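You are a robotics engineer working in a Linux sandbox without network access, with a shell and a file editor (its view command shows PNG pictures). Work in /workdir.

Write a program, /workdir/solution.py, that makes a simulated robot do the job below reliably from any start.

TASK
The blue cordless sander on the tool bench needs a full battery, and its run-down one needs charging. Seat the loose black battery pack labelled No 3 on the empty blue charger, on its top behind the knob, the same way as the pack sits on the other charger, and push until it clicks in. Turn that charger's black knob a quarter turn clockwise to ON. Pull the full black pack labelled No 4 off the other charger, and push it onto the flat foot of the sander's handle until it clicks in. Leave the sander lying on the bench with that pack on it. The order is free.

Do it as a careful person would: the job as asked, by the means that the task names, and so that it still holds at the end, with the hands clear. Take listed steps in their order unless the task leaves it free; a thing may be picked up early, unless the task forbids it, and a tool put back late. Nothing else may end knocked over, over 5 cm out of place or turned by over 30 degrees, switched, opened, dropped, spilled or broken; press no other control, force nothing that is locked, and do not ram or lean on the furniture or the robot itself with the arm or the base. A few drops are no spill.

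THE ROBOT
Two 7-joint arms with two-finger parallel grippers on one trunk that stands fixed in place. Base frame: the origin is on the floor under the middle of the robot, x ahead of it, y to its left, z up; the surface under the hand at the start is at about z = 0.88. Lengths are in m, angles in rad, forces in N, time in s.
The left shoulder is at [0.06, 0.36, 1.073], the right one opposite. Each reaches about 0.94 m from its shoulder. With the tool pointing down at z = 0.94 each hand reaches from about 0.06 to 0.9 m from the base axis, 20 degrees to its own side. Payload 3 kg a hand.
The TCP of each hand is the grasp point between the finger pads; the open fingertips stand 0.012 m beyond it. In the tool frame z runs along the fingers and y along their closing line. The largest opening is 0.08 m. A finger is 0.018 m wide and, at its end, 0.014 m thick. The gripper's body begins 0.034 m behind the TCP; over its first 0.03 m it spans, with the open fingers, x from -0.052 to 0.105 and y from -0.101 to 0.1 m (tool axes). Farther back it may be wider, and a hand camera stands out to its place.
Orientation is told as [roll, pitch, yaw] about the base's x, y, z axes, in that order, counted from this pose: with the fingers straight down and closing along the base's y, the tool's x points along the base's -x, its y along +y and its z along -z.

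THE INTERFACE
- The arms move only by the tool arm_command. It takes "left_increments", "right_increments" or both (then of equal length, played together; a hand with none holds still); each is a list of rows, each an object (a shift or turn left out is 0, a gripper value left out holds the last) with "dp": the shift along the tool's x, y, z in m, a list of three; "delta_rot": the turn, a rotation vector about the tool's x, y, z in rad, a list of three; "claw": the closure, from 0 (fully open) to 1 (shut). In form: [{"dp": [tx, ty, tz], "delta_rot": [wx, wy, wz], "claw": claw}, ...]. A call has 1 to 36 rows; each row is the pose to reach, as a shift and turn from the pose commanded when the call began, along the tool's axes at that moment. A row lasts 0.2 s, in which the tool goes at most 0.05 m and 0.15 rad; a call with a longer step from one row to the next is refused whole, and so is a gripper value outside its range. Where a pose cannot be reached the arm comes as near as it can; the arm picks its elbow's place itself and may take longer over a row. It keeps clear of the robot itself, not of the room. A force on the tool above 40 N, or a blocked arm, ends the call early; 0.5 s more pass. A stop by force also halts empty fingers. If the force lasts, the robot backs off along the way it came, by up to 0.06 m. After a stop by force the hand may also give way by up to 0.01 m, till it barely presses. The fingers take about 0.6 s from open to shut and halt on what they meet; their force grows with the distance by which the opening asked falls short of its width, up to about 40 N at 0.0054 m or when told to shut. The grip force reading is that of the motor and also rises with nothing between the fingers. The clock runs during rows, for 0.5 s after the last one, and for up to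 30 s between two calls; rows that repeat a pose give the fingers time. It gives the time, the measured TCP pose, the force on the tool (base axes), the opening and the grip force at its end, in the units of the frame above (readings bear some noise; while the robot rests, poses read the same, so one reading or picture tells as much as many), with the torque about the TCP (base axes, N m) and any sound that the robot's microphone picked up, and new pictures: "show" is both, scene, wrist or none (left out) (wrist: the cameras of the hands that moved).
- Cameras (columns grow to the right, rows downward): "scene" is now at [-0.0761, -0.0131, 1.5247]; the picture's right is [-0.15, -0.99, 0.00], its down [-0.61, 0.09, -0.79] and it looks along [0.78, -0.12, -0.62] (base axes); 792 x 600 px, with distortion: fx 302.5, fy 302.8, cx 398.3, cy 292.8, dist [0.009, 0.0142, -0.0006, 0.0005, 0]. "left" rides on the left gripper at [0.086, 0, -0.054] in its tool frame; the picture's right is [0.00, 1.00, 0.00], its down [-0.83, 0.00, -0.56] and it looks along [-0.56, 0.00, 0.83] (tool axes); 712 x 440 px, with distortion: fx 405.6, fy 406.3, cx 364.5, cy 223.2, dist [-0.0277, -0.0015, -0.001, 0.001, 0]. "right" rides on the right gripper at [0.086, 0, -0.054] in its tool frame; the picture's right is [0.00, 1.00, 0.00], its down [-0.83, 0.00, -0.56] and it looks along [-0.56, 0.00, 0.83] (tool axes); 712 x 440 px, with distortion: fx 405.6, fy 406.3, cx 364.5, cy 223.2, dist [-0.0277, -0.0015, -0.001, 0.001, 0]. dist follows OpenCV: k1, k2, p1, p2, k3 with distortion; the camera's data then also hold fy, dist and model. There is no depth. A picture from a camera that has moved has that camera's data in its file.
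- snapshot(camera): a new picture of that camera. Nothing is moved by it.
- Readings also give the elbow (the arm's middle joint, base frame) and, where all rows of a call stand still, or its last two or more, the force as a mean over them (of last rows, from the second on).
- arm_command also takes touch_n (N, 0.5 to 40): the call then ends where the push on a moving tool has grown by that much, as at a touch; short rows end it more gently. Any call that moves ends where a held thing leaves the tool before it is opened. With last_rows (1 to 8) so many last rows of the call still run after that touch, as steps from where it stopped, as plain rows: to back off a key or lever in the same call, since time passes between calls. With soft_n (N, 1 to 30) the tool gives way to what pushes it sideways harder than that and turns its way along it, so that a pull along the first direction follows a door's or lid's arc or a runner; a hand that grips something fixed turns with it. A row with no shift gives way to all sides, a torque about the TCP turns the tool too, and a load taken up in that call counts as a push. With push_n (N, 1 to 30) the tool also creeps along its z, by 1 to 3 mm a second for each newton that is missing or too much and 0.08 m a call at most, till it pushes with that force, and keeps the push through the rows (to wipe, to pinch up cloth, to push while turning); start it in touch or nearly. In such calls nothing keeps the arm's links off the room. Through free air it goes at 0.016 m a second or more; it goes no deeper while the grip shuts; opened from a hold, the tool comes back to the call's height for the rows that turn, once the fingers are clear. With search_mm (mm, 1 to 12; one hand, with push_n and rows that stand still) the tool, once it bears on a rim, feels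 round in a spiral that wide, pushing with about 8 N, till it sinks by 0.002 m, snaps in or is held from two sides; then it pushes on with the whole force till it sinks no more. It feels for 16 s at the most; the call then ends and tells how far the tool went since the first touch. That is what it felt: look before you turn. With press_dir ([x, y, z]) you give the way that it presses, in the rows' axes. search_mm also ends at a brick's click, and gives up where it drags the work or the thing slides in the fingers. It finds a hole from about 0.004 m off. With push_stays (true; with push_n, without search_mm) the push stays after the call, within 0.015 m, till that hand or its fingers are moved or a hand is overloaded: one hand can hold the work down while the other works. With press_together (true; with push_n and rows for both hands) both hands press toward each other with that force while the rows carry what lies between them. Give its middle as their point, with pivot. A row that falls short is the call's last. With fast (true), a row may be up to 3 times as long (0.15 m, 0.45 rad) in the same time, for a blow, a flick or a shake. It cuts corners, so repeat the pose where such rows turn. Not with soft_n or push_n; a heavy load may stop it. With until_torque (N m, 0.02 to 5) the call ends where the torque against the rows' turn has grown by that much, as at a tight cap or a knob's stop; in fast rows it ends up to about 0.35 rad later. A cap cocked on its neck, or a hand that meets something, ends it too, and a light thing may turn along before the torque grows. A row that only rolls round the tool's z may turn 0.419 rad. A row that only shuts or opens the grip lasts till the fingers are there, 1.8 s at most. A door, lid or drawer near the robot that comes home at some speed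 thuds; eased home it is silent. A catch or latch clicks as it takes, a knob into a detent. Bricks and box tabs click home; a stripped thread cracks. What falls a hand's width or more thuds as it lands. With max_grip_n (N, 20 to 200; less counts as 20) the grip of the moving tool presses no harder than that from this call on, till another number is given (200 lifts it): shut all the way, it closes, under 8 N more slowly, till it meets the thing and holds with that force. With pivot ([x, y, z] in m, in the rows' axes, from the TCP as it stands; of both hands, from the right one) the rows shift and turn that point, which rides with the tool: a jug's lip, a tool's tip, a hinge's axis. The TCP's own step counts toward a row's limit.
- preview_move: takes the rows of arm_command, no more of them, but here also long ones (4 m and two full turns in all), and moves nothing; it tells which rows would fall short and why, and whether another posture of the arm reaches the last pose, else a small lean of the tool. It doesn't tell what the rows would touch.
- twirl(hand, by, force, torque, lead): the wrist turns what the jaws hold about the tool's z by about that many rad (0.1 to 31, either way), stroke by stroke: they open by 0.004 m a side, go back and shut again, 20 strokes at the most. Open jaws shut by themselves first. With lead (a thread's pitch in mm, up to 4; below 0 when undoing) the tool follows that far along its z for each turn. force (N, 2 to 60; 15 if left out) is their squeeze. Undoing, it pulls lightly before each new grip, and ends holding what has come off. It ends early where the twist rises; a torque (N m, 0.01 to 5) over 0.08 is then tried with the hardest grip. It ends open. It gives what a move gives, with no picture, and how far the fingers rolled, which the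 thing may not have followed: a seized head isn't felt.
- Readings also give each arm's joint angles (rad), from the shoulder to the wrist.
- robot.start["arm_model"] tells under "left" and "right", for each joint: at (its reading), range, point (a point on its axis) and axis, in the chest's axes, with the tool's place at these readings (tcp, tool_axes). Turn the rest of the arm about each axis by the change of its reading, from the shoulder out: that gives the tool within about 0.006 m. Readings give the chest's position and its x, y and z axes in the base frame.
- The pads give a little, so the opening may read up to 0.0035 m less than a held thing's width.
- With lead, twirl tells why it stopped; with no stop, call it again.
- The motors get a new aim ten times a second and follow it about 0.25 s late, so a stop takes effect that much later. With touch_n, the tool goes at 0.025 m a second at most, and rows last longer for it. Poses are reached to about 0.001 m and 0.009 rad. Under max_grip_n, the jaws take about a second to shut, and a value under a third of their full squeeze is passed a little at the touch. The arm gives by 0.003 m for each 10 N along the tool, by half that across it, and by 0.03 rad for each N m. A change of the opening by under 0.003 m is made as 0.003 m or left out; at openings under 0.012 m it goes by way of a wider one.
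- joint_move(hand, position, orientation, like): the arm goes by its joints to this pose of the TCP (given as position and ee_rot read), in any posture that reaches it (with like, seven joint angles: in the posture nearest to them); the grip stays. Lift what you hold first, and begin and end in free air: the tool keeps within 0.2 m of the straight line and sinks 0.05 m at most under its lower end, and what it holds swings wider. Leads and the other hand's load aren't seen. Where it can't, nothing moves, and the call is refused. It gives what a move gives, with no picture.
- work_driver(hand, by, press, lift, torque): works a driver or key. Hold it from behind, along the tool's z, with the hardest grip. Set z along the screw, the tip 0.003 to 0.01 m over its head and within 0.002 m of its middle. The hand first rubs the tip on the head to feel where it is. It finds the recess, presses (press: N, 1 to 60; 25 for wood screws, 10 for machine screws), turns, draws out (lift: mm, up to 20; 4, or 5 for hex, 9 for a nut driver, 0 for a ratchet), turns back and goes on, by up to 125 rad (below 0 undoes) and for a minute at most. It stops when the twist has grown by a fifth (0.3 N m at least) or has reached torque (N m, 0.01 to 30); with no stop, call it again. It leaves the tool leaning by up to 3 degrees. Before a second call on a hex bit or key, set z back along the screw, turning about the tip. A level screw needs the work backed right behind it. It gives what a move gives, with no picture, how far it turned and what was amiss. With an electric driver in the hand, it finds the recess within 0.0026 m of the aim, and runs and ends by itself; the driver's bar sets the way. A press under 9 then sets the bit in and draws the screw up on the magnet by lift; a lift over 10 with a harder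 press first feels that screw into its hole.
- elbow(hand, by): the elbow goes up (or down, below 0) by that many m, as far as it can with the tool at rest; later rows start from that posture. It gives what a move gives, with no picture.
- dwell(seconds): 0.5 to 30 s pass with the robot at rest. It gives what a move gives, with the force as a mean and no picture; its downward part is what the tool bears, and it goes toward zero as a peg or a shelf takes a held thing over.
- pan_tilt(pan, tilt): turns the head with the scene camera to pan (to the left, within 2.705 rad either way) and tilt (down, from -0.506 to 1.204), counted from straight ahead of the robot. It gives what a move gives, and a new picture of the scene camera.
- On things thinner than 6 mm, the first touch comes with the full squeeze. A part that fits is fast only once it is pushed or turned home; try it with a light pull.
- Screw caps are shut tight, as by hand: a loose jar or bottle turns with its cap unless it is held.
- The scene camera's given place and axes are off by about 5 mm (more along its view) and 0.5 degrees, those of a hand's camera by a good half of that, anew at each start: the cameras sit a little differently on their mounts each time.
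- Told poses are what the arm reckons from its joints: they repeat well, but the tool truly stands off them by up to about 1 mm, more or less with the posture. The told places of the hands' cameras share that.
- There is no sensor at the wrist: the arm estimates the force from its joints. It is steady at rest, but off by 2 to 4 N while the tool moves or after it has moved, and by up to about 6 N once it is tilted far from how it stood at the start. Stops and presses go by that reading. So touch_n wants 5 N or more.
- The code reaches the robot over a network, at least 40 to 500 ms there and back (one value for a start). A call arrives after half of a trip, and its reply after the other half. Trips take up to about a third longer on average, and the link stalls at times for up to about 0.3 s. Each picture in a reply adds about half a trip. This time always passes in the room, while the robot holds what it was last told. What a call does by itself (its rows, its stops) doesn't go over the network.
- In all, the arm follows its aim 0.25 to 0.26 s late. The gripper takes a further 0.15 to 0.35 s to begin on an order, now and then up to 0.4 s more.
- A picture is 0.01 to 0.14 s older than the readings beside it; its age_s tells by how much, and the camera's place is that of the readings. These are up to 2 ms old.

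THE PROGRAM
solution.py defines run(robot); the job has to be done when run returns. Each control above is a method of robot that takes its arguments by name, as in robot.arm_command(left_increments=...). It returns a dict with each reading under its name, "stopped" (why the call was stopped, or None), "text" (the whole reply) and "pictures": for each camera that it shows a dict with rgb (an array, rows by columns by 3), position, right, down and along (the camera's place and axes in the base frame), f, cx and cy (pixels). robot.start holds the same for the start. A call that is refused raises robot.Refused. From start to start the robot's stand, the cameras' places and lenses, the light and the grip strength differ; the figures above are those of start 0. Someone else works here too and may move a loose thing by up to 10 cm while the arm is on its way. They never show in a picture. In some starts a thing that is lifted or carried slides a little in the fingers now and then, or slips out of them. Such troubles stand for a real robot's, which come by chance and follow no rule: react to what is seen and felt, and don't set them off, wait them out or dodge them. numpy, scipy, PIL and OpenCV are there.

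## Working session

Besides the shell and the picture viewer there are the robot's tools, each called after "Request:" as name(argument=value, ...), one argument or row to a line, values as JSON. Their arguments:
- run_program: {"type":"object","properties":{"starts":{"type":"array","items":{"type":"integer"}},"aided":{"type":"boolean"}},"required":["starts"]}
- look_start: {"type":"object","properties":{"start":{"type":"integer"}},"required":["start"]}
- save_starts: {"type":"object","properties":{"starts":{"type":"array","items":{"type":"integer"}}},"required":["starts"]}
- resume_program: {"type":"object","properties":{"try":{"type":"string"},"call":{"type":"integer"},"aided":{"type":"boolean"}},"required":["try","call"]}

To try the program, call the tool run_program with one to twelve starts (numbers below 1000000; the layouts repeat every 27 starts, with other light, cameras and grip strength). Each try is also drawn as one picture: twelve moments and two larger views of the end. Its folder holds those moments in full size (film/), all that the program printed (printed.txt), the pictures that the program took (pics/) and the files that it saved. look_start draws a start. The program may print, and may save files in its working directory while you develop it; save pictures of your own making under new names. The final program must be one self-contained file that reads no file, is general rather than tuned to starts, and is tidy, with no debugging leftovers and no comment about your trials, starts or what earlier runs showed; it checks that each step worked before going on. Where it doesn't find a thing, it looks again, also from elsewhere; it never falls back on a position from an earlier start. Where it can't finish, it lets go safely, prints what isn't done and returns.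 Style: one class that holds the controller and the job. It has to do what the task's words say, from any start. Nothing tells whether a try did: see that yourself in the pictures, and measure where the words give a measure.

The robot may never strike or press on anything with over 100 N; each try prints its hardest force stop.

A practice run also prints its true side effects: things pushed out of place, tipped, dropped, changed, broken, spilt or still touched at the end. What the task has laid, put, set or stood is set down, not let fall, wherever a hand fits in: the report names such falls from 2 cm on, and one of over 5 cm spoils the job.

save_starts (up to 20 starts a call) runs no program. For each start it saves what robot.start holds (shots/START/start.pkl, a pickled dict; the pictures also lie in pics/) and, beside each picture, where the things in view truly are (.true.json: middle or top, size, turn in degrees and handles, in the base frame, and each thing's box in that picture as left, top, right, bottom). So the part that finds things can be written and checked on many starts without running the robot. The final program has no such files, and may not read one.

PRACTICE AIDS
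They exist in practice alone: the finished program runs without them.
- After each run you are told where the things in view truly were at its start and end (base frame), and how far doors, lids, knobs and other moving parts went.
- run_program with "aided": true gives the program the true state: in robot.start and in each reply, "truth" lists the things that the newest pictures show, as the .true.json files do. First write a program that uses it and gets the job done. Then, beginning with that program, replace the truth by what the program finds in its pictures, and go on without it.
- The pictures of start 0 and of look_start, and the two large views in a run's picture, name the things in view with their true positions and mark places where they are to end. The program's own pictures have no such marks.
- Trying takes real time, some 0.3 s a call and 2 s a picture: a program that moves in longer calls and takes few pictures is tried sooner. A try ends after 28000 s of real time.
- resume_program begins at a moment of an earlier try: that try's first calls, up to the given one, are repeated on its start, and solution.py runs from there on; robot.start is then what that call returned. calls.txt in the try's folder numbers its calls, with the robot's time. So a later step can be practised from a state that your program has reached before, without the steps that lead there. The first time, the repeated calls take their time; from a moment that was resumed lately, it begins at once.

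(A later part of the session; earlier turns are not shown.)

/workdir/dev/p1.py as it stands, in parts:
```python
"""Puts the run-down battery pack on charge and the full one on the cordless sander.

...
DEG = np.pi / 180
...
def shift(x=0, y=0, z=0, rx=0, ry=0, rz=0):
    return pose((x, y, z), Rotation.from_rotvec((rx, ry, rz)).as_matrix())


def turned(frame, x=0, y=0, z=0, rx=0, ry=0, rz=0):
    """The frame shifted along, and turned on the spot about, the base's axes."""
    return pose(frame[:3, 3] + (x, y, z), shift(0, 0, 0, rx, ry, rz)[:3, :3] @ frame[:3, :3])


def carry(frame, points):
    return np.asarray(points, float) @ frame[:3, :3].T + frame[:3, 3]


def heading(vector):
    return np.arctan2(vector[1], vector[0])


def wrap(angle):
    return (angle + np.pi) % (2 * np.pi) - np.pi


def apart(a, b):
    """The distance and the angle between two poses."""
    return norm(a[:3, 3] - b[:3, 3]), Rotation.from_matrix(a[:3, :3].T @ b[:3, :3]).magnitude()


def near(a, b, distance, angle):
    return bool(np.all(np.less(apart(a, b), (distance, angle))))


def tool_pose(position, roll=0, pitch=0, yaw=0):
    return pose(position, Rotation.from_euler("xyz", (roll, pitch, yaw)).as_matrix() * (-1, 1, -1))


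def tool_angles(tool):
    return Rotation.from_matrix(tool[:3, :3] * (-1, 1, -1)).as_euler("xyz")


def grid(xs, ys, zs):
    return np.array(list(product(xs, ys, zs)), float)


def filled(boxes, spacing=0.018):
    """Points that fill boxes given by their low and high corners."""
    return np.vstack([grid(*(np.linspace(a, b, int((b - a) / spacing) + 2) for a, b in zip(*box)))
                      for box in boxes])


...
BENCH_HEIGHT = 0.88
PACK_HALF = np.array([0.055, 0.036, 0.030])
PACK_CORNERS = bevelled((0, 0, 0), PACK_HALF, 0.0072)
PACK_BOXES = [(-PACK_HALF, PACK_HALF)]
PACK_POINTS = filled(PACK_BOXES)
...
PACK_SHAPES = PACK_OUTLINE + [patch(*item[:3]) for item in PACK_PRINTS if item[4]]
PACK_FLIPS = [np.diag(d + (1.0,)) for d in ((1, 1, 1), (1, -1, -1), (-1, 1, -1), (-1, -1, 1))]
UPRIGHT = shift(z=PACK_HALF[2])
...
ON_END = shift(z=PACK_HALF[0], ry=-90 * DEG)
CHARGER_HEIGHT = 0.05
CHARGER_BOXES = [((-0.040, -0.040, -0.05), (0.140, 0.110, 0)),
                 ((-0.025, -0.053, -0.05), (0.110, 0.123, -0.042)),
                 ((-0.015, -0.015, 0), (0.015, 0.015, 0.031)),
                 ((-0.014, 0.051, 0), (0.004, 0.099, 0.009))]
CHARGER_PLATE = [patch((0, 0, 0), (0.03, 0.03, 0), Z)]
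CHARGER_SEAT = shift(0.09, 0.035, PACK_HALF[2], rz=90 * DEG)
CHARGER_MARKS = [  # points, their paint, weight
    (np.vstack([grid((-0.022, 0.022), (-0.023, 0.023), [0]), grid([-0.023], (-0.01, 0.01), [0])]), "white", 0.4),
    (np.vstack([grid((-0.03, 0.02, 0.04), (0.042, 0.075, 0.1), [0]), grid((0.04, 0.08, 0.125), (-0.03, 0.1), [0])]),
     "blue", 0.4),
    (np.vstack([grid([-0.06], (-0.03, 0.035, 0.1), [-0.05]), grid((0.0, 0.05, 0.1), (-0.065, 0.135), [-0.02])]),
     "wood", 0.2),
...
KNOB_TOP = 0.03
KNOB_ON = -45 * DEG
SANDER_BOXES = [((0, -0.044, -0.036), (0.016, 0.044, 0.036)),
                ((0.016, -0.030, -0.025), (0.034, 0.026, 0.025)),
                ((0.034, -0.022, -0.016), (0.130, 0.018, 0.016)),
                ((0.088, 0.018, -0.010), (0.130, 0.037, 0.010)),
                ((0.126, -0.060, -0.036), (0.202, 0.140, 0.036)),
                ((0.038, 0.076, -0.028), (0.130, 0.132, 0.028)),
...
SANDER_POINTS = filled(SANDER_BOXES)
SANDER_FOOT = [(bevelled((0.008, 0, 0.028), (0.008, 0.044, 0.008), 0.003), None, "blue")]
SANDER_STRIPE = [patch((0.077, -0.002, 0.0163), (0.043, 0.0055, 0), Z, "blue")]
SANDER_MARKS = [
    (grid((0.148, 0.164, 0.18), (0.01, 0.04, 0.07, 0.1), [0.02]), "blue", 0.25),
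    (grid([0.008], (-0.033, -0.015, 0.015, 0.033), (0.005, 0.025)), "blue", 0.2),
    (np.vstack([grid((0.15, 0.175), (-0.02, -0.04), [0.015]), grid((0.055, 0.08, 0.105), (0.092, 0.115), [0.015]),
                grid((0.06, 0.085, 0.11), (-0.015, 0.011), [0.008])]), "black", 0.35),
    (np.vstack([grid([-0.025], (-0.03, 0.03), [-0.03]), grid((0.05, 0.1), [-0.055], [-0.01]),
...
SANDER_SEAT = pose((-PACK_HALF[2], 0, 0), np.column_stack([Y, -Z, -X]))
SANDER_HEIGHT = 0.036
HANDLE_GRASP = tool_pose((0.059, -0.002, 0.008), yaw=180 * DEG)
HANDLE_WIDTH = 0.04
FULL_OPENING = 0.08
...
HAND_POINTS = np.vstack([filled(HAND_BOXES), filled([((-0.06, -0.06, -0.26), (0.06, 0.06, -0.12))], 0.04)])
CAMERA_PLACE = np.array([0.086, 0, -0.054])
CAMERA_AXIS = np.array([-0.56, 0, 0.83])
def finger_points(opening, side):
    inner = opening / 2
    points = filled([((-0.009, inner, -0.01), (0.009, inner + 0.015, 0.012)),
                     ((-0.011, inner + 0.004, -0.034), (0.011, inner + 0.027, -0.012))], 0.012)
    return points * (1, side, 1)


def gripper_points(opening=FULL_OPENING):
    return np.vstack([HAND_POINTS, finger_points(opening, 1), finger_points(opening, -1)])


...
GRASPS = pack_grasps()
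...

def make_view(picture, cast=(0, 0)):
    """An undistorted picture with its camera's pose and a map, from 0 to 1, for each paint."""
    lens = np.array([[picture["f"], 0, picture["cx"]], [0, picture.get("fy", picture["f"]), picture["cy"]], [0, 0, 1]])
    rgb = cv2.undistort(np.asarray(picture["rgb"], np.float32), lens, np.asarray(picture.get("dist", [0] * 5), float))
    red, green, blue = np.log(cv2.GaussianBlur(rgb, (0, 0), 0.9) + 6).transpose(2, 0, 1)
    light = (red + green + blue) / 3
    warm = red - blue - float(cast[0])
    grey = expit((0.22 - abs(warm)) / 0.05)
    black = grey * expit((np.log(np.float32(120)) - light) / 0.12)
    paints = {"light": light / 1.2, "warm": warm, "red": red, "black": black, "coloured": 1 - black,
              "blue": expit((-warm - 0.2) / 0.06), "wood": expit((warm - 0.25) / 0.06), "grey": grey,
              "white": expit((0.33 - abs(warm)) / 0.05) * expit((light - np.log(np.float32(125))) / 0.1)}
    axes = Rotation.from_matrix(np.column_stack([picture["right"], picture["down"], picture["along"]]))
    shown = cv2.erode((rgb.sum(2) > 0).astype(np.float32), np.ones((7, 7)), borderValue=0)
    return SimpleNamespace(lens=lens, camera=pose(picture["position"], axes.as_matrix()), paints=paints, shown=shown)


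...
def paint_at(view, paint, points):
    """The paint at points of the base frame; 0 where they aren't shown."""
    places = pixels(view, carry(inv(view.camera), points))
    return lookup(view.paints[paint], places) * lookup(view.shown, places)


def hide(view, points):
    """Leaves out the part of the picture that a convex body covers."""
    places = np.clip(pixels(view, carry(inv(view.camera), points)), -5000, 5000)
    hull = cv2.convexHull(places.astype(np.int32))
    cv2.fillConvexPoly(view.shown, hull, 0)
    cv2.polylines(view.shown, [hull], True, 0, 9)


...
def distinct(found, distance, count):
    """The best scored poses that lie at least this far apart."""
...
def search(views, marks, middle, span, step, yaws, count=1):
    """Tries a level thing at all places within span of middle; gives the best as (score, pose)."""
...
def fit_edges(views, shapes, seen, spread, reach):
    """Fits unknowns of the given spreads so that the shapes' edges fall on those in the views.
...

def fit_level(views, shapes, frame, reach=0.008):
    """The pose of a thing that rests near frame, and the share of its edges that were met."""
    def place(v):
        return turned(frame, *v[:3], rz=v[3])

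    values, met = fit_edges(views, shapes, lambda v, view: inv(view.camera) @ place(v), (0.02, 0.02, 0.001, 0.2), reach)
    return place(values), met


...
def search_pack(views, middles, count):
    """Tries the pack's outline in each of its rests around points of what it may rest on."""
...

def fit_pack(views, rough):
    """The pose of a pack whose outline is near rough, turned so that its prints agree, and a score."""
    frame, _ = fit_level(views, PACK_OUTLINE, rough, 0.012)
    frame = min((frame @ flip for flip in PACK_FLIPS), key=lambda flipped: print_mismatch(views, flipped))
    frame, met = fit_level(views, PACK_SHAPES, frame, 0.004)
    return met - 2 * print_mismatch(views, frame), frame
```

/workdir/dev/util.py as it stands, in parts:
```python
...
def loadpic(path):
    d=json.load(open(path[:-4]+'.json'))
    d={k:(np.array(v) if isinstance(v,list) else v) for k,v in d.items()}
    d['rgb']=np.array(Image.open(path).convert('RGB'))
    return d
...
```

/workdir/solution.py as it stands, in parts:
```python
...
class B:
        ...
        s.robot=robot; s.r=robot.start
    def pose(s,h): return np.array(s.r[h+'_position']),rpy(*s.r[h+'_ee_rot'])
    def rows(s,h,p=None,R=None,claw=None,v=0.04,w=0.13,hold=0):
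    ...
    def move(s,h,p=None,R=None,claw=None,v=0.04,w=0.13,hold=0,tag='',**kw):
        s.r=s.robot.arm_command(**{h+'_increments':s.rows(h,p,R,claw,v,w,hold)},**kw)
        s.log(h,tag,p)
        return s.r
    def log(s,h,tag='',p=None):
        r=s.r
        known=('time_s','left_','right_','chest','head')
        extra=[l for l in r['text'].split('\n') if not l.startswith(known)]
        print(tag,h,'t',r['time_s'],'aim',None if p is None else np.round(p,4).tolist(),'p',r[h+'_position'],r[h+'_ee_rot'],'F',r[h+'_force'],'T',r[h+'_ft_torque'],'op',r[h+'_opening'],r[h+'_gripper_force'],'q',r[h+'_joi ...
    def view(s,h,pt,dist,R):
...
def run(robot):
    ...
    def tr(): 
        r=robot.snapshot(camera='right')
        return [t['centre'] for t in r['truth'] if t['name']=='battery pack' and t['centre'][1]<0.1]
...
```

View /workdir/pics/m.png

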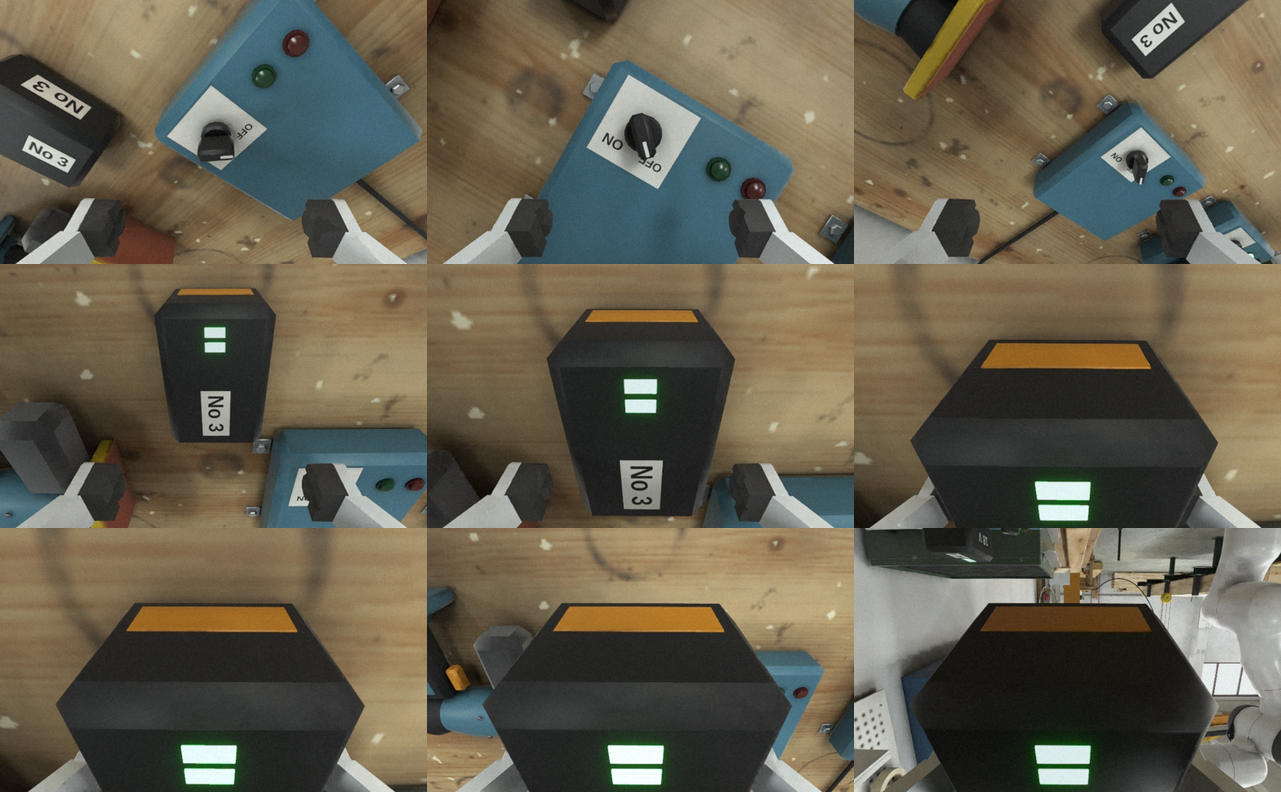

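```bash
cd /workdir && cat > dev/p2.py <<'EOF'


def fit_held_pack(view, tool, held):
    """The pose in the tool's frame of a pack that may have slid between the fingers, and a score."""
    def fit(start, reach):
        def place(v):
            return shift(v[0], v[1], v[2], v[3], v[4], v[5]) @ start

        spread = (0.01, 0.001, 0.01, 0.005, 0.2, 0.005)
        values, met = fit_edges([view], PACK_SHAPES, lambda v, _: inv(view.camera) @ tool @ place(v), spread, reach)
        return met, place(values)

    best = fit(held, 0.004)
    if best[0] < GOOD_FIT:
        starts = [shift(x=x, z=z, ry=tilt * DEG) @ held for x, z, tilt in grid((-0.012, 0, 0.012), (0, 0.012), (-15, 0, 15))]
        best = max([best] + [fit(start, 0.008) for start in starts], key=lambda item: item[0])
    return best


def knob_angle(view, charger):
    """Where the white line on the knob points, in the charger's frame, and how clearly it shows."""
    angles = np.arange(-180, 180, 2) * DEG
    line, left, right = (
        paint_at(view, "light", [carry(charger @ shift(rz=a), grid((0.005, 0.007, 0.009, 0.011), [y], [KNOB_TOP]))
                                 for a in angles]) for y in (0, 0.003, -0.003))
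    contrast = (line - np.maximum(left, right)).mean(1)
    return angles[contrast.argmax()], contrast.max()


# ---------------------------------------------------------------- the arms

SIDES = {"left": 1, "right": -1}
OTHER = {"left": "right", "right": "left"}
SHOULDER = np.array([0.06, 0.36, 1.073])
PARKED = np.array([0.40, 0.42, 1.28])
STANDOFF = 0.075
HOVER = 0.015
GOOD_FIT = 0.55
PLATE_VIEWS = [  # point on the charger, distance, yaw, pitch
    ((0.03, 0.1, 0), 0.30, 0, 20), ((0, 0, 0), 0.20, -50, 0), ((0, 0, 0), 0.21, 30, 30),
    ((0, -0.04, 0), 0.22, 110, 0), ((0.03, -0.08, 0), 0.27, 45, 0)]


def nearest_hand(point):
    return "left" if point[1] > 0.1 else "right"


def easiest_yaw(hand, point):
    """The tool's yaw in the middle of what the wrist can turn."""
    return heading(point - SHOULDER * (1, SIDES[hand], 1)) - SIDES[hand] * 45 * DEG


def awkwardness(hand, tool):
    """How near to its limits the arm comes at this pose; infinite beyond them."""
    wrist = carry(tool, -0.207 * Z) - SHOULDER * (1, SIDES[hand], 1)
    outward = wrist - wrist @ tool[:3, 2] * tool[:3, 2]
    stretch = (norm(wrist - 0.088 * outward / norm(outward)) - 0.46) / 0.25
    twist = wrap(heading(tool[:3, 1]) - 90 * DEG - easiest_yaw(hand, tool[:3, 3])) / (160 * DEG)
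    return 3 * (stretch ** 4 + twist ** 4) if max(abs(stretch), abs(twist)) < 1 else np.inf


def between(hand, start, goal, step=0.04, turn=0.13):
    """The tool's poses on a straight way, turning the way round that the wrist allows."""
    ends = np.array([[*tool[:3, 3], *tool_angles(tool)] for tool in (start, goal)])
    for end in ends:
        middle = easiest_yaw(hand, end[:3])
        end[5] = middle + wrap(end[5] - middle)
    change = ends[1] - ends[0]
    count = int(max(norm(change[:3]) / step, norm(change[3:]) / turn)) + 1
    return [tool_pose(values[:3], *values[3:]) for values in np.linspace(*ends, count + 1)[1:]]


def increments(start, tools):
    steps = [inv(start) @ tool for tool in tools]
    return [{"dp": step[:3, 3].tolist(), "delta_rot": Rotation.from_matrix(step[:3, :3]).as_rotvec().tolist()}
            for step in steps]


def looking_at(point, distance, yaw, pitch=0):
    return tool_pose(point, pitch=pitch, yaw=yaw) @ shift(*-(CAMERA_PLACE + distance * CAMERA_AXIS))


def pushing(pack):
    """The tool's pose with the fingertips on the top face of a pack that lies on its side."""
    return tool_pose(carry(pack, (0, 0, PACK_HALF[2] + 0.012)) + 0.008 * Z, pitch=-20 * DEG, yaw=heading(-pack[:3, 2]))


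# ---------------------------------------------------------------- the job

BOXES = {"bench": [((-5, -5, -1), (5, 5, 0))], "empty charger": CHARGER_BOXES, "full charger": CHARGER_BOXES,
         "sander": SANDER_BOXES, "pack No 3": PACK_BOXES, "pack No 4": PACK_BOXES}
CHARGERS = ("empty charger", "full charger")
SEAT_TRIES = [(0, 0), (0, 0)] + [(0.003 * np.cos(a), 0.003 * np.sin(a)) for a in np.arange(0, 360, 60) * DEG]
FOOT_TRIES = (0, 0, 0.0025, -0.0025, 0.005, -0.005)
ALL_YAWS = np.arange(-180, 180, 10) * DEG


class BatterySwap:
    """Drives the robot and does the job."""

    def __init__(self, robot):
        self.robot, self.state, self.text = robot, robot.start, ""
        self.things = {"bench": shift(z=BENCH_HEIGHT)}
        self.mounts = {camera: np.eye(4) for camera in ("scene", *SIDES)}
        self.casts = {camera: 0.0 for camera in self.mounts}
        self.pack = "pack No 3"  # the pack that is being worked on
        self.held = None  # its pose in the tool's frame while a hand holds it
        self.holder = None  # the hand that holds the sander

    # ------------------------------------------------------------ moving

    def tool(self, hand):
        return tool_pose(self.state[hand + "_position"], *self.state[hand + "_ee_rot"])

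    def opening(self, hand):
        return self.state[hand + "_opening"]

    def command(self, hand, rows, **options):
        """Plays rows; tells whether they ran to their end."""
        self.state = self.robot.arm_command(**{hand + "_increments": rows}, **options)
        return not self.state["stopped"]

    def heard(self, sound):
        return any(line.startswith("heard") and sound in line for line in self.state["text"].splitlines())

    def set_claw(self, hand, claw):
        self.command(hand, [{"claw": claw}])

    def move(self, hand, *goals, step=0.04, turn=0.13, **options):
        """Moves the tool straight from goal to goal; tells whether nothing stopped it."""
        tools = []
        for start, goal in zip((self.tool(hand), *goals), goals):
            tools += between(hand, start, goal, step, turn) + [goal]
        rows = min(36, int(2.7 / turn))
        start = self.tool(hand)
        for first in range(0, len(tools), rows):
            part = tools[first:first + rows]
            if not self.command(hand, increments(start, part), **options):
                return False
            start = part[-1]
        return True

    def reaches(self, hand, *goals):
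        tools = [tool for start, goal in zip((self.tool(hand), *goals), goals)
                 for tool in between(hand, start, goal, 0.3, 1.0)]
        rows = increments(self.tool(hand), tools)
        return "fall short" not in self.robot.preview_move(**{hand + "_increments": rows})["text"]

    def clearance(self, points, *without):
        """How far the points keep from all known things but those named."""
        gaps = [np.inf]
        for name, frame in self.things.items():
            if name not in without:
                local = carry(inv(frame), points).T
                gaps += [np.maximum(np.c_[[low]].T - local, local - np.c_[[high]].T).max(0).min()
                         for low, high in BOXES[name]]
        return min(gaps)

    def cross(self, hand, goal):
        """Takes the tool through free air, at the lowest height that clears everything."""
        points, without, step = GRIPPER_POINTS, (), 0.04
        if self.held is not None:
            points, without, step = np.vstack([points, carry(self.held, PACK_POINTS)]), (self.pack,), 0.025
        start = self.tool(hand)
        for height in np.arange(min(start[2, 3], goal[2, 3]), 1.5, 0.01):
            ends = [turned(tool, z=max(0, height - tool[2, 3])) for tool in (start, goal)]
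            if all(self.clearance(carry(tool, points), *without) > 0.02 for tool in [ends[0], *between(hand, *ends, 0.02)]):
                break
        return self.move(hand, *ends, goal, step=step) and near(self.tool(hand), goal, 0.015, 4 * DEG)

    def park(self, hand):
        goal = tool_pose(PARKED * (1, SIDES[hand], 1))
        if not near(self.tool(hand), goal, 0.02, 6 * DEG) and not self.cross(hand, goal):
            raise RuntimeError(f"the {hand} hand can't get out of the way")

    def travel(self, hand, goal):
        """Takes the empty tool to a pose, with the other arm out of the way unless it holds the sander."""
        if OTHER[hand] != self.holder:
            self.park(OTHER[hand])
        if not self.cross(hand, goal):
            raise RuntimeError(f"the {hand} hand was stopped on its way")

    def press(self, hand, way, travel):
        """Pushes in small steps until something clicks in, then eases off; tells whether it clicked."""
        start, rest = self.tool(hand), np.array(self.state[hand + "_force"])
        pushed, clicked = 0.0, False
        while not clicked and pushed < travel:
            force = (rest - self.state[hand + "_force"]) @ way
            if force > 34:
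                break
            step = 0.003 if force < 24 else 0.0015
            if not self.command(hand, increments(start, [turned(start, *way * step)] * 2)):
                return self.heard("snap")
            pushed, clicked = pushed + step, self.heard("snap")
        give = pushed - (self.tool(hand) - start)[:3, 3] @ way
        self.command(hand, increments(start, [turned(start, *-way * give * part) for part in (0.5, 1)]))
        return clicked or self.heard("snap")

    def let_go(self, hand, claw=0.0):
        """Opens the fingers and draws them back."""
        self.set_claw(hand, claw)
        self.held = None
        if hand == self.holder:
            self.holder = None
        self.move(hand, self.tool(hand) @ shift(z=-STANDOFF), step=0.02)

    # ------------------------------------------------------------ looking

    def view(self, camera):
        view = make_view(self.robot.snapshot(camera=camera)["pictures"][camera], self.casts[camera])
        view.camera = view.camera @ self.mounts[camera]
        if camera in SIDES:
            for side in (1, -1):
                hide(view, carry(self.tool(camera), finger_points(self.opening(camera), side)))
        return view

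    def views_of(self, point, distance):
        """Yields a hand's views of a point, from one side after another."""
        options = [(awkwardness(hand, tool) + 0.5 * (hand != nearest_hand(point)), hand, tool) for hand in SIDES
                   for tool in (looking_at(point, distance, yaw, 10 * DEG) for yaw in ALL_YAWS[::6])]
        for cost, hand, tool in sorted(options, key=lambda option: option[0])[:3]:
            if cost < np.inf:
                self.travel(hand, tool)
                yield self.view(hand)

    def overviews(self):
        """Yields the head's views of the bench, in one direction after another."""
        for hand in SIDES:
            self.park(hand)
        for pan in (0, -0.5, 0.5):
            self.state = self.robot.pan_tilt(pan=pan, tilt=0.7)
            yield self.view("scene")

    def bench_height(self):
        return self.things["bench"][2, 3]

    def find_chargers(self):
        for view in self.overviews():
            middle = (0.58, 0, BENCH_HEIGHT + CHARGER_HEIGHT)
            found = search([view], CHARGER_MARKS, middle, (0.3, 0.65), 0.01, ALL_YAWS, 2)
            if len(found) == 2 and found[1][0] > 0.64:
                frames = sorted((frame for _, frame in found), key=lambda frame: paint_at(
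                    view, "black", carry(frame @ CHARGER_SEAT, 0.7 * PACK_POINTS)).mean())
                self.things.update(zip(CHARGERS, frames))
                self.things["pack No 4"] = frames[1] @ CHARGER_SEAT
                self.casts["scene"] = colour_cast([view], frames)
                return
        raise RuntimeError("the two chargers are not to be seen")

    def calibrate(self, hand, name):
        """Measures a charger, and how the hand's camera sits on its mount, from views of the knob's plate."""
        for _ in range(3):
            rough, side = self.things[name], -SIDES[hand]
            views = []
            for point, distance, yaw, pitch in PLATE_VIEWS:
                self.travel(hand, looking_at(carry(rough, point), distance, side * yaw * DEG, pitch * DEG))
                views.append(self.view(hand))
            yaws = heading(rough[:3, 0]) + np.arange(-20, 21, 4) * DEG
            (_, rough), = search(views, CHARGER_MARKS, rough[:3, 3], (0.05, 0.05), 0.003, yaws)
            values, met = fit_edges(
                views, CHARGER_PLATE, lambda v, view: inv(view.camera @ shift(*v[4:])) @ turned(rough, *v[:3], rz=v[3]),
                [0.01, 0.01, 0.01, 0.05] + [0.003] * 3 + [0.006] * 3, 0.01)
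            self.things[name] = turned(rough, *values[:3], rz=values[3])
            if met > GOOD_FIT:
                self.mounts[hand] = self.mounts[hand] @ shift(*values[4:])
                self.casts[hand] = colour_cast(views, [self.things[name]])
                return
        raise RuntimeError(f"the plate of the {name} can't be measured")

    def sander_guesses(self):
        if "sander" in self.things:
            yield self.things["sander"]
        for view in self.overviews():
            middle = (0.55, 0, self.bench_height() + SANDER_HEIGHT)
            for score, frame in search([self.without_known(view, "sander")], SANDER_MARKS, middle, (0.3, 0.7), 0.01, ALL_YAWS):
                if score > 0.6:
                    yield frame

    def without_known(self, view, sought):
        """The view without the chargers and the packs on them."""
        for name, frame in self.things.items():
            if name != sought and (name.startswith("pack") or name in CHARGERS and sought == "sander"):
                hide(view, carry(frame, filled(BOXES[name][:1])))
        return view

    def refit_sander(self, view, rough):
        frame, met = fit_level([view], SANDER_FOOT + SANDER_STRIPE, rough, 0.012)
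        if met > 0.3:
            self.things["sander"] = turned(frame, z=self.bench_height() + SANDER_HEIGHT - frame[2, 3])
        return met > 0.3

    def find_sander(self):
        for guess in self.sander_guesses():
            for view in self.views_of(carry(guess, (0.07, 0.03, 0)), 0.28):
                (score, rough), = search([view], SANDER_MARKS, guess[:3, 3], (0.13, 0.13), 0.008, ALL_YAWS)
                if score > 0.65 and self.refit_sander(view, rough):
                    return
        raise RuntimeError("the sander is not to be seen")

    def support(self, point):
        """The point of the bench, or of a charger's top, under a point."""
        for name in CHARGERS:
            low, high = np.array(CHARGER_BOXES[0])[:, :2]
            local = carry(inv(self.things[name]), point)[:2]
            if np.all(local > low) and np.all(local < high):
                return np.array([*point[:2], self.things[name][2, 3]])
        return np.array([*point[:2], self.bench_height()])

    def pack_guesses(self):
        if self.pack in self.things:
            yield self.things[self.pack][:3, 3]
        for view in self.overviews():
            middles = [self.support(point) for point in grid(np.arange(0.3, 0.86, 0.07), np.arange(-0.7, 0.7, 0.07), [0])]
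            for score, frame in distinct(search_pack([self.without_known(view, self.pack)], middles, 3), 0.08, 2):
                if score > 0.65:
                    yield frame[:3, 3]

    def refit_pack(self, view, *roughs):
        """Takes the pack's pose from the view if it lies near one of the rough poses; tells whether it does."""
        score, frame = max((fit_pack([view], rough) for rough in roughs), key=lambda item: item[0], default=(0, None))
        if score > GOOD_FIT:
            self.things[self.pack] = turned(frame, z=self.support(frame[:3, 3])[2] - carry(frame, PACK_CORNERS)[:, 2].min())
        return score > GOOD_FIT

    def find_pack(self):
        for guess in self.pack_guesses():
            middles = [self.support(guess + offset) for offset in grid(*[np.arange(-0.14, 0.15, 0.07)] * 2, [0])]
            for view in self.views_of(self.support(guess) + 0.03 * Z, 0.28):
                found = search_pack([self.without_known(view, self.pack)], middles, 2)
                if self.refit_pack(view, *(frame for _, frame in found[:4])):
                    return
        raise RuntimeError(f"{self.pack} is not to be seen")

    def survey(self):
        self.find_chargers()
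        order = sorted(CHARGERS, key=lambda name: -self.things[name][1, 3])
        for hand, name in zip(SIDES, order):
            self.calibrate(hand, name)
        self.things["pack No 4"] = self.things["full charger"] @ CHARGER_SEAT
        self.things["bench"] = shift(z=np.mean([self.things[name][2, 3] for name in CHARGERS]) - CHARGER_HEIGHT)
        self.find_sander()

    # ------------------------------------------------------------ handling a pack

    def on_charger(self, frame):
        return any(near(frame, self.things[name] @ CHARGER_SEAT, 0.01, 30 * DEG) for name in CHARGERS)

    def free_spots(self):
        """Places on the bench in front of the chargers, in each rest in which the pack can be gripped anew."""
        spots = [carry(self.things[name], (-0.16, y, -CHARGER_HEIGHT)) for name in CHARGERS for y in (-0.09, 0.04)]
        places = [shift(*spot, rz=yaw) @ rest for spot in spots for yaw in ALL_YAWS[::3]
                  for rest in (UPRIGHT, ON_END, ON_END @ PACK_FLIPS[2])]
        return [place for place in places if self.clearance(carry(place, PACK_POINTS), "bench", self.pack) > 0.02]

    def grip_costs(self, place):
        """What it costs each hand to hold a pack that rests at this place by each grasp."""
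        costs = np.full((len(SIDES), len(GRASPS)), np.inf)
        seated = self.on_charger(place)
        for k, grasp in enumerate(GRASPS):
            tool = place @ grasp.tool
            if tool[2, 2] < -0.6 and (grasp.central or not seated):
                gap = min(self.clearance(carry(tool @ shift(z=-back), GRIPPER_POINTS), self.pack) for back in (0, STANDOFF))
                if gap > 0.003:
                    costs[:, k] = [awkwardness(hand, tool) + grasp.cost + max(0, 2 - 100 * gap) for hand in SIDES]
        return costs.ravel()

    def plan(self, goals):
        """The first step (hand, grasp, place) of the easiest way to bring the pack to one of the goals.

        The goals come as (cost, pose). On the way the pack may be set down and gripped anew.
        """
        start = self.things[self.pack]
        places = [start, *self.free_spots(), *(goal for _, goal in goals)]
        grips = list(product(SIDES, GRASPS))
        costs = np.array([self.grip_costs(place) for place in places])
        while True:
            left = np.concatenate([np.full(len(places) - len(goals), np.inf), [cost for cost, _ in goals]])
            for _ in range(4):
                onward = (costs + left[:, None]).min(0)
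                left[1:] = np.minimum(left, (costs + onward).min(1) + 5)[1:]
            totals = costs[0] + costs + left[:, None]
            if totals.min() == np.inf:
                raise RuntimeError(f"no grip brings {self.pack} from where it lies to its place")
            index, grip = np.unravel_index(totals.argmin(), totals.shape)
            hand, grasp = grips[grip]
            way = [start @ grasp.tool @ shift(z=-STANDOFF), start @ grasp.tool]
            if not self.reaches(hand, *way):
                costs[0, grip] = np.inf
            elif not self.reaches(hand, *way, places[index] @ grasp.tool):
                costs[index, grip] = np.inf
            else:
                return hand, grasp, places[index]

    def pick_up(self, hand, grasp):
        """Grips and lifts the pack if it still lies where it was; otherwise finds it again."""
        planned = self.things[self.pack]
        self.travel(hand, planned @ grasp.tool @ shift(z=-STANDOFF))
        if not self.refit_pack(self.view(hand), planned):
            self.find_pack()
            return False
        if not near(self.things[self.pack], planned, 0.015, 10 * DEG):
            return False
        tool = self.things[self.pack] @ grasp.tool
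        if self.move(hand, tool @ shift(z=-0.055)) and self.move(hand, tool, step=0.005, touch_n=8):
            self.set_claw(hand, 1.0)
            if abs(self.opening(hand) - grasp.width) < 0.005:
                self.held = inv(grasp.tool)
                if self.move(hand, turned(self.tool(hand), z=0.025), step=0.003) and self.still_held(hand, grasp):
                    return True
        self.recover(hand)
        return False

    def still_held(self, hand, grasp):
        """Measures how the pack sits between the fingers; tells whether it is there."""
        if abs(self.opening(hand) - grasp.width) > 0.005:
            return False
        met, held = fit_held_pack(self.view(hand), self.tool(hand), self.held)
        if met > 0.3:
            self.held = held
        self.things[self.pack] = self.tool(hand) @ self.held
        return True

    def recover(self, hand):
        """After a grip that failed, frees the hand and finds the pack again."""
        if self.held is not None:
            self.things[self.pack] = self.tool(hand) @ self.held
            if self.opening(hand) > 0.05:
                self.move(hand, turned(self.tool(hand), z=-0.2), step=0.005, touch_n=7)
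        self.let_go(hand)
        self.find_pack()

    def hover(self, hand, grasp, place):
        """Brings the held pack to just above a place, allowing for how it sits in the fingers."""
        above = turned(place, z=HOVER)
        for _ in range(5):
            goal = above @ inv(self.held)
            arrived = self.move(hand, goal, step=0.01) if near(self.tool(hand), goal, 0.03, 20 * DEG) else self.cross(hand, goal)
            if not arrived or not self.still_held(hand, grasp):
                return False
            if near(self.things[self.pack], above, 0.0015, 1.5 * DEG):
                break
        return True

    def set_down(self, hand, grasp, place):
        if self.hover(hand, grasp, place):
            self.move(hand, turned(self.tool(hand), z=-HOVER - 0.02), step=0.002, touch_n=7)
            self.things[self.pack] = place
            self.let_go(hand)
        else:
            self.recover(hand)

    def seat(self, hand, grasp, place):
        """Pushes the held pack onto the charger; tells whether it clicked in."""
        for x, y in SEAT_TRIES:
            if not self.hover(hand, grasp, turned(place, x, y)):
                break
            self.move(hand, turned(place, x, y, 0.005) @ inv(self.held), step=0.005)
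            if self.press(hand, -Z, 0.04):
                self.things[self.pack] = place
                self.let_go(hand)
                return True
        self.recover(hand)
        return False

    # ------------------------------------------------------------ handling the sander

    def hold_sander(self, hand):
        for _ in range(4):
            planned = self.things["sander"]
            self.set_claw(hand, 0.0)
            self.travel(hand, planned @ HANDLE_GRASP @ shift(z=-0.1))
            if self.refit_sander(self.view(hand), planned) and near(self.things["sander"], planned, 0.012, 8 * DEG):
                tool = self.things["sander"] @ HANDLE_GRASP
                self.set_claw(hand, 0.2)
                if self.move(hand, tool @ shift(z=-0.05)) and self.move(hand, tool, step=0.005, touch_n=8):
                    self.set_claw(hand, 1.0)
                    if abs(self.opening(hand) - HANDLE_WIDTH) < 0.005:
                        self.holder = hand
                        return
                self.let_go(hand, 0.2)
            self.set_claw(hand, 0.0)
            self.find_sander()
        raise RuntimeError("the sander's handle can't be gripped")

    def slide_way(self, hand, start, goal, points, *without):
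        """The tool's poses on the shortest way along which the sander clears everything, or None."""
        first, last = start @ HANDLE_GRASP, goal @ HANDLE_GRASP
        tools = between(hand, first, last, 0.01, 0.04)
        least = min(0.01, *(self.clearance(carry(frame, points), "bench", "sander", *without) - 0.002 for frame in (start, goal)))
        for offset in sorted(grid(*[np.arange(-0.09, 0.1, 0.03)] * 2, [0]), key=norm):
            way = [turned(tool, *offset * np.sin(np.pi * k / len(tools))) for k, tool in enumerate(tools, 1)]
            if all(awkwardness(hand, tool) < np.inf and self.clearance(
                    carry(tool @ inv(HANDLE_GRASP), points), "bench", "sander", *without) > least for tool in way):
                return way
        return None

    def slide_sander(self, goal, points, *without):
        hand, start = self.holder, self.things["sander"]
        way = self.slide_way(hand, start, goal, points, *without)
        if way is None:
            raise RuntimeError("there is no room to slide the sander")
        offset = inv(start @ HANDLE_GRASP) @ self.tool(hand)
        for first in range(0, len(way), 36):
            done = self.command(hand, increments(self.tool(hand), [tool @ offset for tool in way[first:first + 36]]))
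            self.things["sander"] = self.tool(hand) @ inv(HANDLE_GRASP @ offset)
            if not done:
                raise RuntimeError("the sander was stopped on its way")

    def work_places(self, hand):
        """Where the pack may lie, with costs, for one hand to slide the sander up to it and the other to push."""
        sander, side = self.things["sander"], SIDES[hand]
        charger = min((self.things[name] for name in CHARGERS), key=lambda frame: apart(frame, sander)[0])
        places = []
        for x, y, yaw in grid((-0.15, -0.18), (0.04, 0.08, 0.12, 0.16), (60, 75, 90)):
            goal = charger @ shift(x, side * y, SANDER_HEIGHT - CHARGER_HEIGHT, rz=side * yaw * DEG)
            pack = goal @ SANDER_SEAT
            gaps = [self.clearance(carry(goal @ shift(x=x), SANDER_POINTS), "bench", "sander", self.pack) for x in (0, 0.03)]
            gaps += [self.clearance(carry(pack, PACK_POINTS), "bench", self.pack),
                     self.clearance(carry(pushing(pack), GRIPPER_POINTS), "sander", self.pack)]
            cost = awkwardness(hand, goal @ HANDLE_GRASP) + awkwardness(OTHER[hand], pushing(pack))
            if min(gaps) > 0.012:
                places.append((cost + 10 * apart(goal, sander)[0] + max(0, 2 - 100 * min(gaps)), pack))
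        return places

    def measure_gap(self, hand):
        """Measures the lying pack and the sander's foot in one view, so that their errors cancel."""
        pack = self.things[self.pack]
        self.travel(hand, looking_at(carry(pack, (0, 0, -0.01)) + 0.035 * Z, 0.2, heading(-pack[:3, 2]), -5 * DEG))
        view = self.view(hand)
        if not self.refit_pack(view, pack):
            return False
        hide(view, carry(self.things[self.pack], PACK_CORNERS))
        return self.refit_sander(view, self.things["sander"])

    def line_up(self, hand, offset):
        """Moves the held sander until its foot faces the pack across a small gap."""
        for _ in range(5):
            if not self.measure_gap(hand):
                return False
            sander, goal = self.things["sander"], self.things[self.pack] @ inv(SANDER_SEAT) @ shift(0.008, offset)
            miss = inv(goal) @ sander
            if abs(miss[0, 3]) < 0.003 and abs(miss[1, 3]) < 0.001 and apart(goal, sander)[1] < 1.5 * DEG:
                break
            self.move(self.holder, goal @ inv(sander) @ self.tool(self.holder), step=0.004, turn=0.03)
            self.things["sander"] = goal
        return True

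    def push_on(self, hand):
        """Pushes the lying pack against the foot with the fingertips; tells whether it clicked in."""
        pack = self.things[self.pack]
        way = -pack[:3, 2]
        start = turned(pushing(pack), *-0.012 * way)
        self.set_claw(hand, 0.5)
        self.travel(hand, turned(start, z=0.05))
        clicked = self.move(hand, start, step=0.005, touch_n=8) and self.press(hand, way, 0.06)
        self.move(hand, start, turned(start, z=0.06), step=0.02)
        self.set_claw(hand, 0.0)
        self.things[self.pack] = self.things["sander"] @ SANDER_SEAT
        return clicked

    # ------------------------------------------------------------ the steps

    def charge_pack(self):
        seat = self.things["empty charger"] @ CHARGER_SEAT
        self.find_pack()
        for _ in range(12):
            hand, grasp, place = self.plan([(0, seat)])
            if self.pick_up(hand, grasp):
                if place is not seat:
                    self.set_down(hand, grasp, place)
                elif self.seat(hand, grasp, seat):
                    return
        raise RuntimeError("the pack does not click in")

    def switch_on(self):
        charger = self.things["empty charger"]
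        hand = nearest_hand(charger[:3, 3])
        for attempt in range(4):
            self.travel(hand, charger @ looking_at(KNOB_TOP * Z, 0.17, 30 * DEG * (-1) ** attempt, 10 * DEG))
            angle, contrast = knob_angle(self.view(hand), charger)
            if contrast < 0.25:
                continue
            if abs(wrap(angle - KNOB_ON)) < 12 * DEG:
                return
            tool = charger @ tool_pose((0, 0, KNOB_TOP + 0.001), yaw=angle)
            self.set_claw(hand, 0.5)
            self.travel(hand, turned(tool, z=0.04))
            if self.move(hand, tool, step=0.005, touch_n=8):
                self.set_claw(hand, 1.0)
                self.move(hand, turned(tool, rz=wrap(KNOB_ON - angle) - 5 * DEG), turn=0.08, until_torque=0.8)
            self.let_go(hand, 0.5)
            self.set_claw(hand, 0.0)
        raise RuntimeError("the knob does not point to ON")

    def lay_pack(self, holder):
        """Takes the full pack off its charger and turns it onto its side, where the sander can be slid up to it."""
        for _ in range(16):
            goals = self.work_places(holder)
            if any(near(self.things[self.pack], goal, 0.015, 8 * DEG) for _, goal in goals):
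                return
            hand, grasp, place = self.plan(goals)
            if self.pick_up(hand, grasp):
                self.set_down(hand, grasp, place)
        raise RuntimeError("the pack can't be laid before the sander")

    def fit_sander(self):
        self.pack = "pack No 4"
        holder = nearest_hand(self.things["sander"][:3, 3])
        self.lay_pack(holder)
        self.hold_sander(holder)
        home = self.things["sander"]
        self.slide_sander(self.things[self.pack] @ inv(SANDER_SEAT) @ shift(x=0.03), SANDER_POINTS)
        for offset in FOOT_TRIES:
            if self.line_up(OTHER[holder], offset) and self.push_on(OTHER[holder]):
                break
        else:
            raise RuntimeError("the pack does not click in")
        self.park(OTHER[holder])
        self.slide_sander(home, np.vstack([SANDER_POINTS, carry(SANDER_SEAT, PACK_POINTS)]), self.pack)
        self.things[self.pack] = self.things["sander"] @ SANDER_SEAT
        self.let_go(holder, 0.2)

    def run(self):
        self.survey()
        self.charge_pack()
        self.switch_on()
        self.fit_sander()
        for hand in SIDES:
            self.park(hand)


def run(robot):
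    BatterySwap(robot).run()
EOF
python3 - <<'EOF'
import re
p=open('/workdir/dev/p1.py').read()
p=p.replace('''def gripper_points(opening=FULL_OPENING):
    return np.vstack([HAND_POINTS, finger_points(opening, 1), finger_points(opening, -1)])
''','''GRIPPER_POINTS = np.vstack([HAND_POINTS, finger_points(FULL_OPENING, 1), finger_points(FULL_OPENING, -1)])
''')
p=p.replace("def make_view(picture, cast=(0, 0)):","def make_view(picture, cast=0.0):").replace("float(cast[0])","float(cast)")
p=p.replace('''def hide(view, points):''','''def colour_cast(views, chargers):
    """How warm the chargers' white plates look."""
    return np.median([paint_at(view, "warm", carry(frame, CHARGER_MARKS[0][0])) for view in views for frame in chargers])


def hide(view, points):''')
open('/workdir/dev/p1.py','w').write(p)
EOF
cat > dev/trace.py <<'EOF'


# ================================================================ DEV TRACE (not part of the final program)
import time as _time, traceback as _tb, functools as _ft
_LOG = open("log.txt", "w", buffering=1)
_DEPTH = [0]
_N = [0]
def _log(*a): print(" " * _DEPTH[0], *a, file=_LOG)
def _f(x):
    if isinstance(x, np.ndarray) and x.shape == (4, 4):
        return "<%.1f %.1f %.1f|%.1f %.1f %.1f>" % (*(x[:3, 3] * 1e3), *(Rotation.from_matrix(x[:3, :3]).as_euler("xyz") / DEG))
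    if isinstance(x, np.ndarray): return str(np.round(x, 4).tolist()) if x.size < 12 else "arr"
    if isinstance(x, (float, np.floating)): return "%.3f" % x
    if isinstance(x, SimpleNamespace): return "G%d" % [g is x for g in GRASPS].index(True) if hasattr(x, "central") else "view"
    if isinstance(x, (tuple, list)): return "(" + ",".join(map(_f, x)) + ")" if len(x) < 6 else "[%d]" % len(x)
    return str(x)[:60]
class _Tap:
    def __init__(s, robot): s.robot = robot; s.start = robot.start; s.Refused = robot.Refused
    def __getattr__(s, name):
        fn = getattr(s.robot, name)
        def call(**kw):
            _N[0] += 1
            r = fn(**kw)
            hands = [h for h in SIDES if h + "_increments" in kw or kw.get("hand") == h]
            opts = {k: v for k, v in kw.items() if not k.endswith("_increments")}
            line = "#%d %s %s" % (_N[0], name[:4], opts or "")
            if name == "preview_move": line += " " + r["text"][:150].replace("\n", " ")
            else:
                for h in hands:
                    line += " %s n%d t%.0f p%s r%s F%s o%.1f" % (h[0], len(kw.get(h + "_increments", [])), r["time_s"], np.round(np.array(r[h + "_position"]) * 1e3, 1).tolist(), np.round(np.array(r[h + "_ee_rot"]) / DEG, 1).tolist(), r[h + "_force"], r[h + "_opening"] * 1e3)
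                if r.get("stopped"): line += " STOP " + str(r["stopped"])[:110]
                line += " ".join(" !" + l[:140] for l in r["text"].split("\n") if l.strip() and not l.startswith(("time_s", "left_", "right_", "chest", "head ")) and name != "snapshot" and not (r.get("stopped") and str(r["stopped"])[:30] in l))
            for t in r.get("truth", []) if name in ("snapshot", "pan_tilt") else []:
                if t["name"] in ("battery pack", "cordless sander"):
                    c = t["centre"]
                    if t["name"][0] == "c":
                        a = (t["yaw"] + 90) * DEG; c = np.array(c) - shift(rz=a)[:3, :3] @ (0.112, 0.05, 0)
                    line += " T%s(%.1f %.1f %.1f y%.1f t%.1f)" % (t["name"][0], *(np.array(c) * 1e3), t["yaw"] + (90 if t["name"][0] == "c" else 0), t["tilt"])
                elif t["name"] == "right battery charger switch" and t["now"]: line += " K%.0f" % t["now"]
            _log(line.replace(", ", ","))
            return r
        return call
def _wrap(owner, name, enter):
    fn = owner[name] if isinstance(owner, dict) else getattr(owner, name)
    @_ft.wraps(fn)
    def g(*a, **k):
        args = ",".join(_f(x) for x in a if not isinstance(x, BatterySwap))
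        if enter: _log(">" + name, args); _DEPTH[0] += 1
        t = _time.process_time()
        try: r = fn(*a, **k)
        except Exception as e:
            _log("EXC in", name, repr(e)); raise
        finally:
            if enter: _DEPTH[0] -= 1
        extra = ""
        if name in ("refit_pack", "still_held"): extra = _f(a[0].things.get(a[0].pack)) + " held " + _f(a[0].held)
        if name == "refit_sander": extra = _f(a[0].things.get("sander"))
        if name == "calibrate": extra = _f(a[0].things[a[2]]) + _f(a[0].mounts[a[1]]) + _f(a[0].casts[a[1]])
        if r is not None or extra: _log("=" + name, _f(r), extra, "%.1fs" % (_time.process_time() - t) if _time.process_time() - t > 1.5 else "")
        return r
    if isinstance(owner, dict): owner[name] = g
    else: setattr(owner, name, g)
for _n in ("fit_pack", "fit_held_pack", "knob_angle", "search", "fit_level"):
    if _n != "fit_level": _wrap(globals(), _n, False)
for _n in ("refit_pack", "refit_sander", "still_held", "plan"): _wrap(BatterySwap, _n, False)
for _n in ("survey calibrate find_chargers find_sander find_pack pick_up recover hover set_down seat press hold_sander slide_sander line_up push_on "
           "charge_pack switch_on lay_pack fit_sander nudge make_safe let_go").split():
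    if hasattr(BatterySwap, _n): _wrap(BatterySwap, _n, True)
_run = run
def run(robot):
    try: _run(_Tap(robot))
    except Exception:
        _log(_tb.format_exc()); print(_tb.format_exc()[-600:])
EOF
cat > dev/build.sh <<'EOF'
cd /workdir
cat dev/p1.py dev/p2.py > solution.py
for part in "$@"; do cat dev/$part.py >> solution.py; done
python3 -c "import ast;ast.parse(open('solution.py').read())" && wc -l solution.py
EOF
sh dev/build.sh && cat > dev/t3.py <<'EOF'
import sys,time; sys.path.insert(0,'dev'); sys.path.insert(0,'.')
from util import loadpic,glob,pickle
from solution import *
cal=pickle.load(open('data/cal.pkl','rb'))
for s in (0,1,2,7,9,11):
  for h in('right','left'):
    y=[-0.03,0.07,0.02][s%3]+(0.26 if h=='left' else 0)-0.035
    out=[]
    for f in sorted(glob.glob(f'data/s{s}/*_{h}.png'))[1:6]:
        v=make_view(loadpic(f)); v.camera=v.camera@shift(*cal[s,h])
        a,c=knob_angle(v,shift(0.54,y,0.93)); out.append('%4.0f %.2f'%(a/DEG,c))
    print(s,h,out)
EOF
python3 dev/t3.py
```

```text
1034 solution.py
0 right ['  30 0.85', '  18 0.29', '  36 1.16', '  50 0.51', '  40 0.72']
0 left [' -52 1.02', ' -44 0.78', ' -50 1.20', ' -58 0.27', ' -50 1.03']
1 right ['  34 0.98', '  32 0.66', '  36 1.27', '  40 0.55', '  38 0.85']
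1 left [' -48 1.14', ' -32 0.68', ' -46 1.23', ' -66 0.20', ' -44 1.23']
2 right ['  38 1.02', '  38 0.63', '  40 1.30', '  48 0.62', '  42 0.82']
2 left [' -48 1.12', ' -30 0.70', ' -44 1.15', ' -60 0.24', ' -42 1.16']
7 right ['  36 0.85', '  30 0.43', '  38 1.20', '  40 0.50', '  38 0.72']
7 left [' -50 1.04', ' -28 0.60', ' -50 1.21', ' -62 0.32', ' -42 1.13']
9 right ['  32 0.71', '  28 0.58', '  38 1.20', '  48 0.56', '  40 0.71']
9 left [' -44 1.03', ' -30 0.56', ' -44 1.23', ' -54 0.28', ' -40 1.10']
11 right ['  52 0.92', '  46 0.60', '  58 1.14', '  74 0.37', '  62 0.64']
11 left [' -44 1.20', ' -30 0.58', ' -40 1.14', ' -56 0.21', ' -42 1.13']
```

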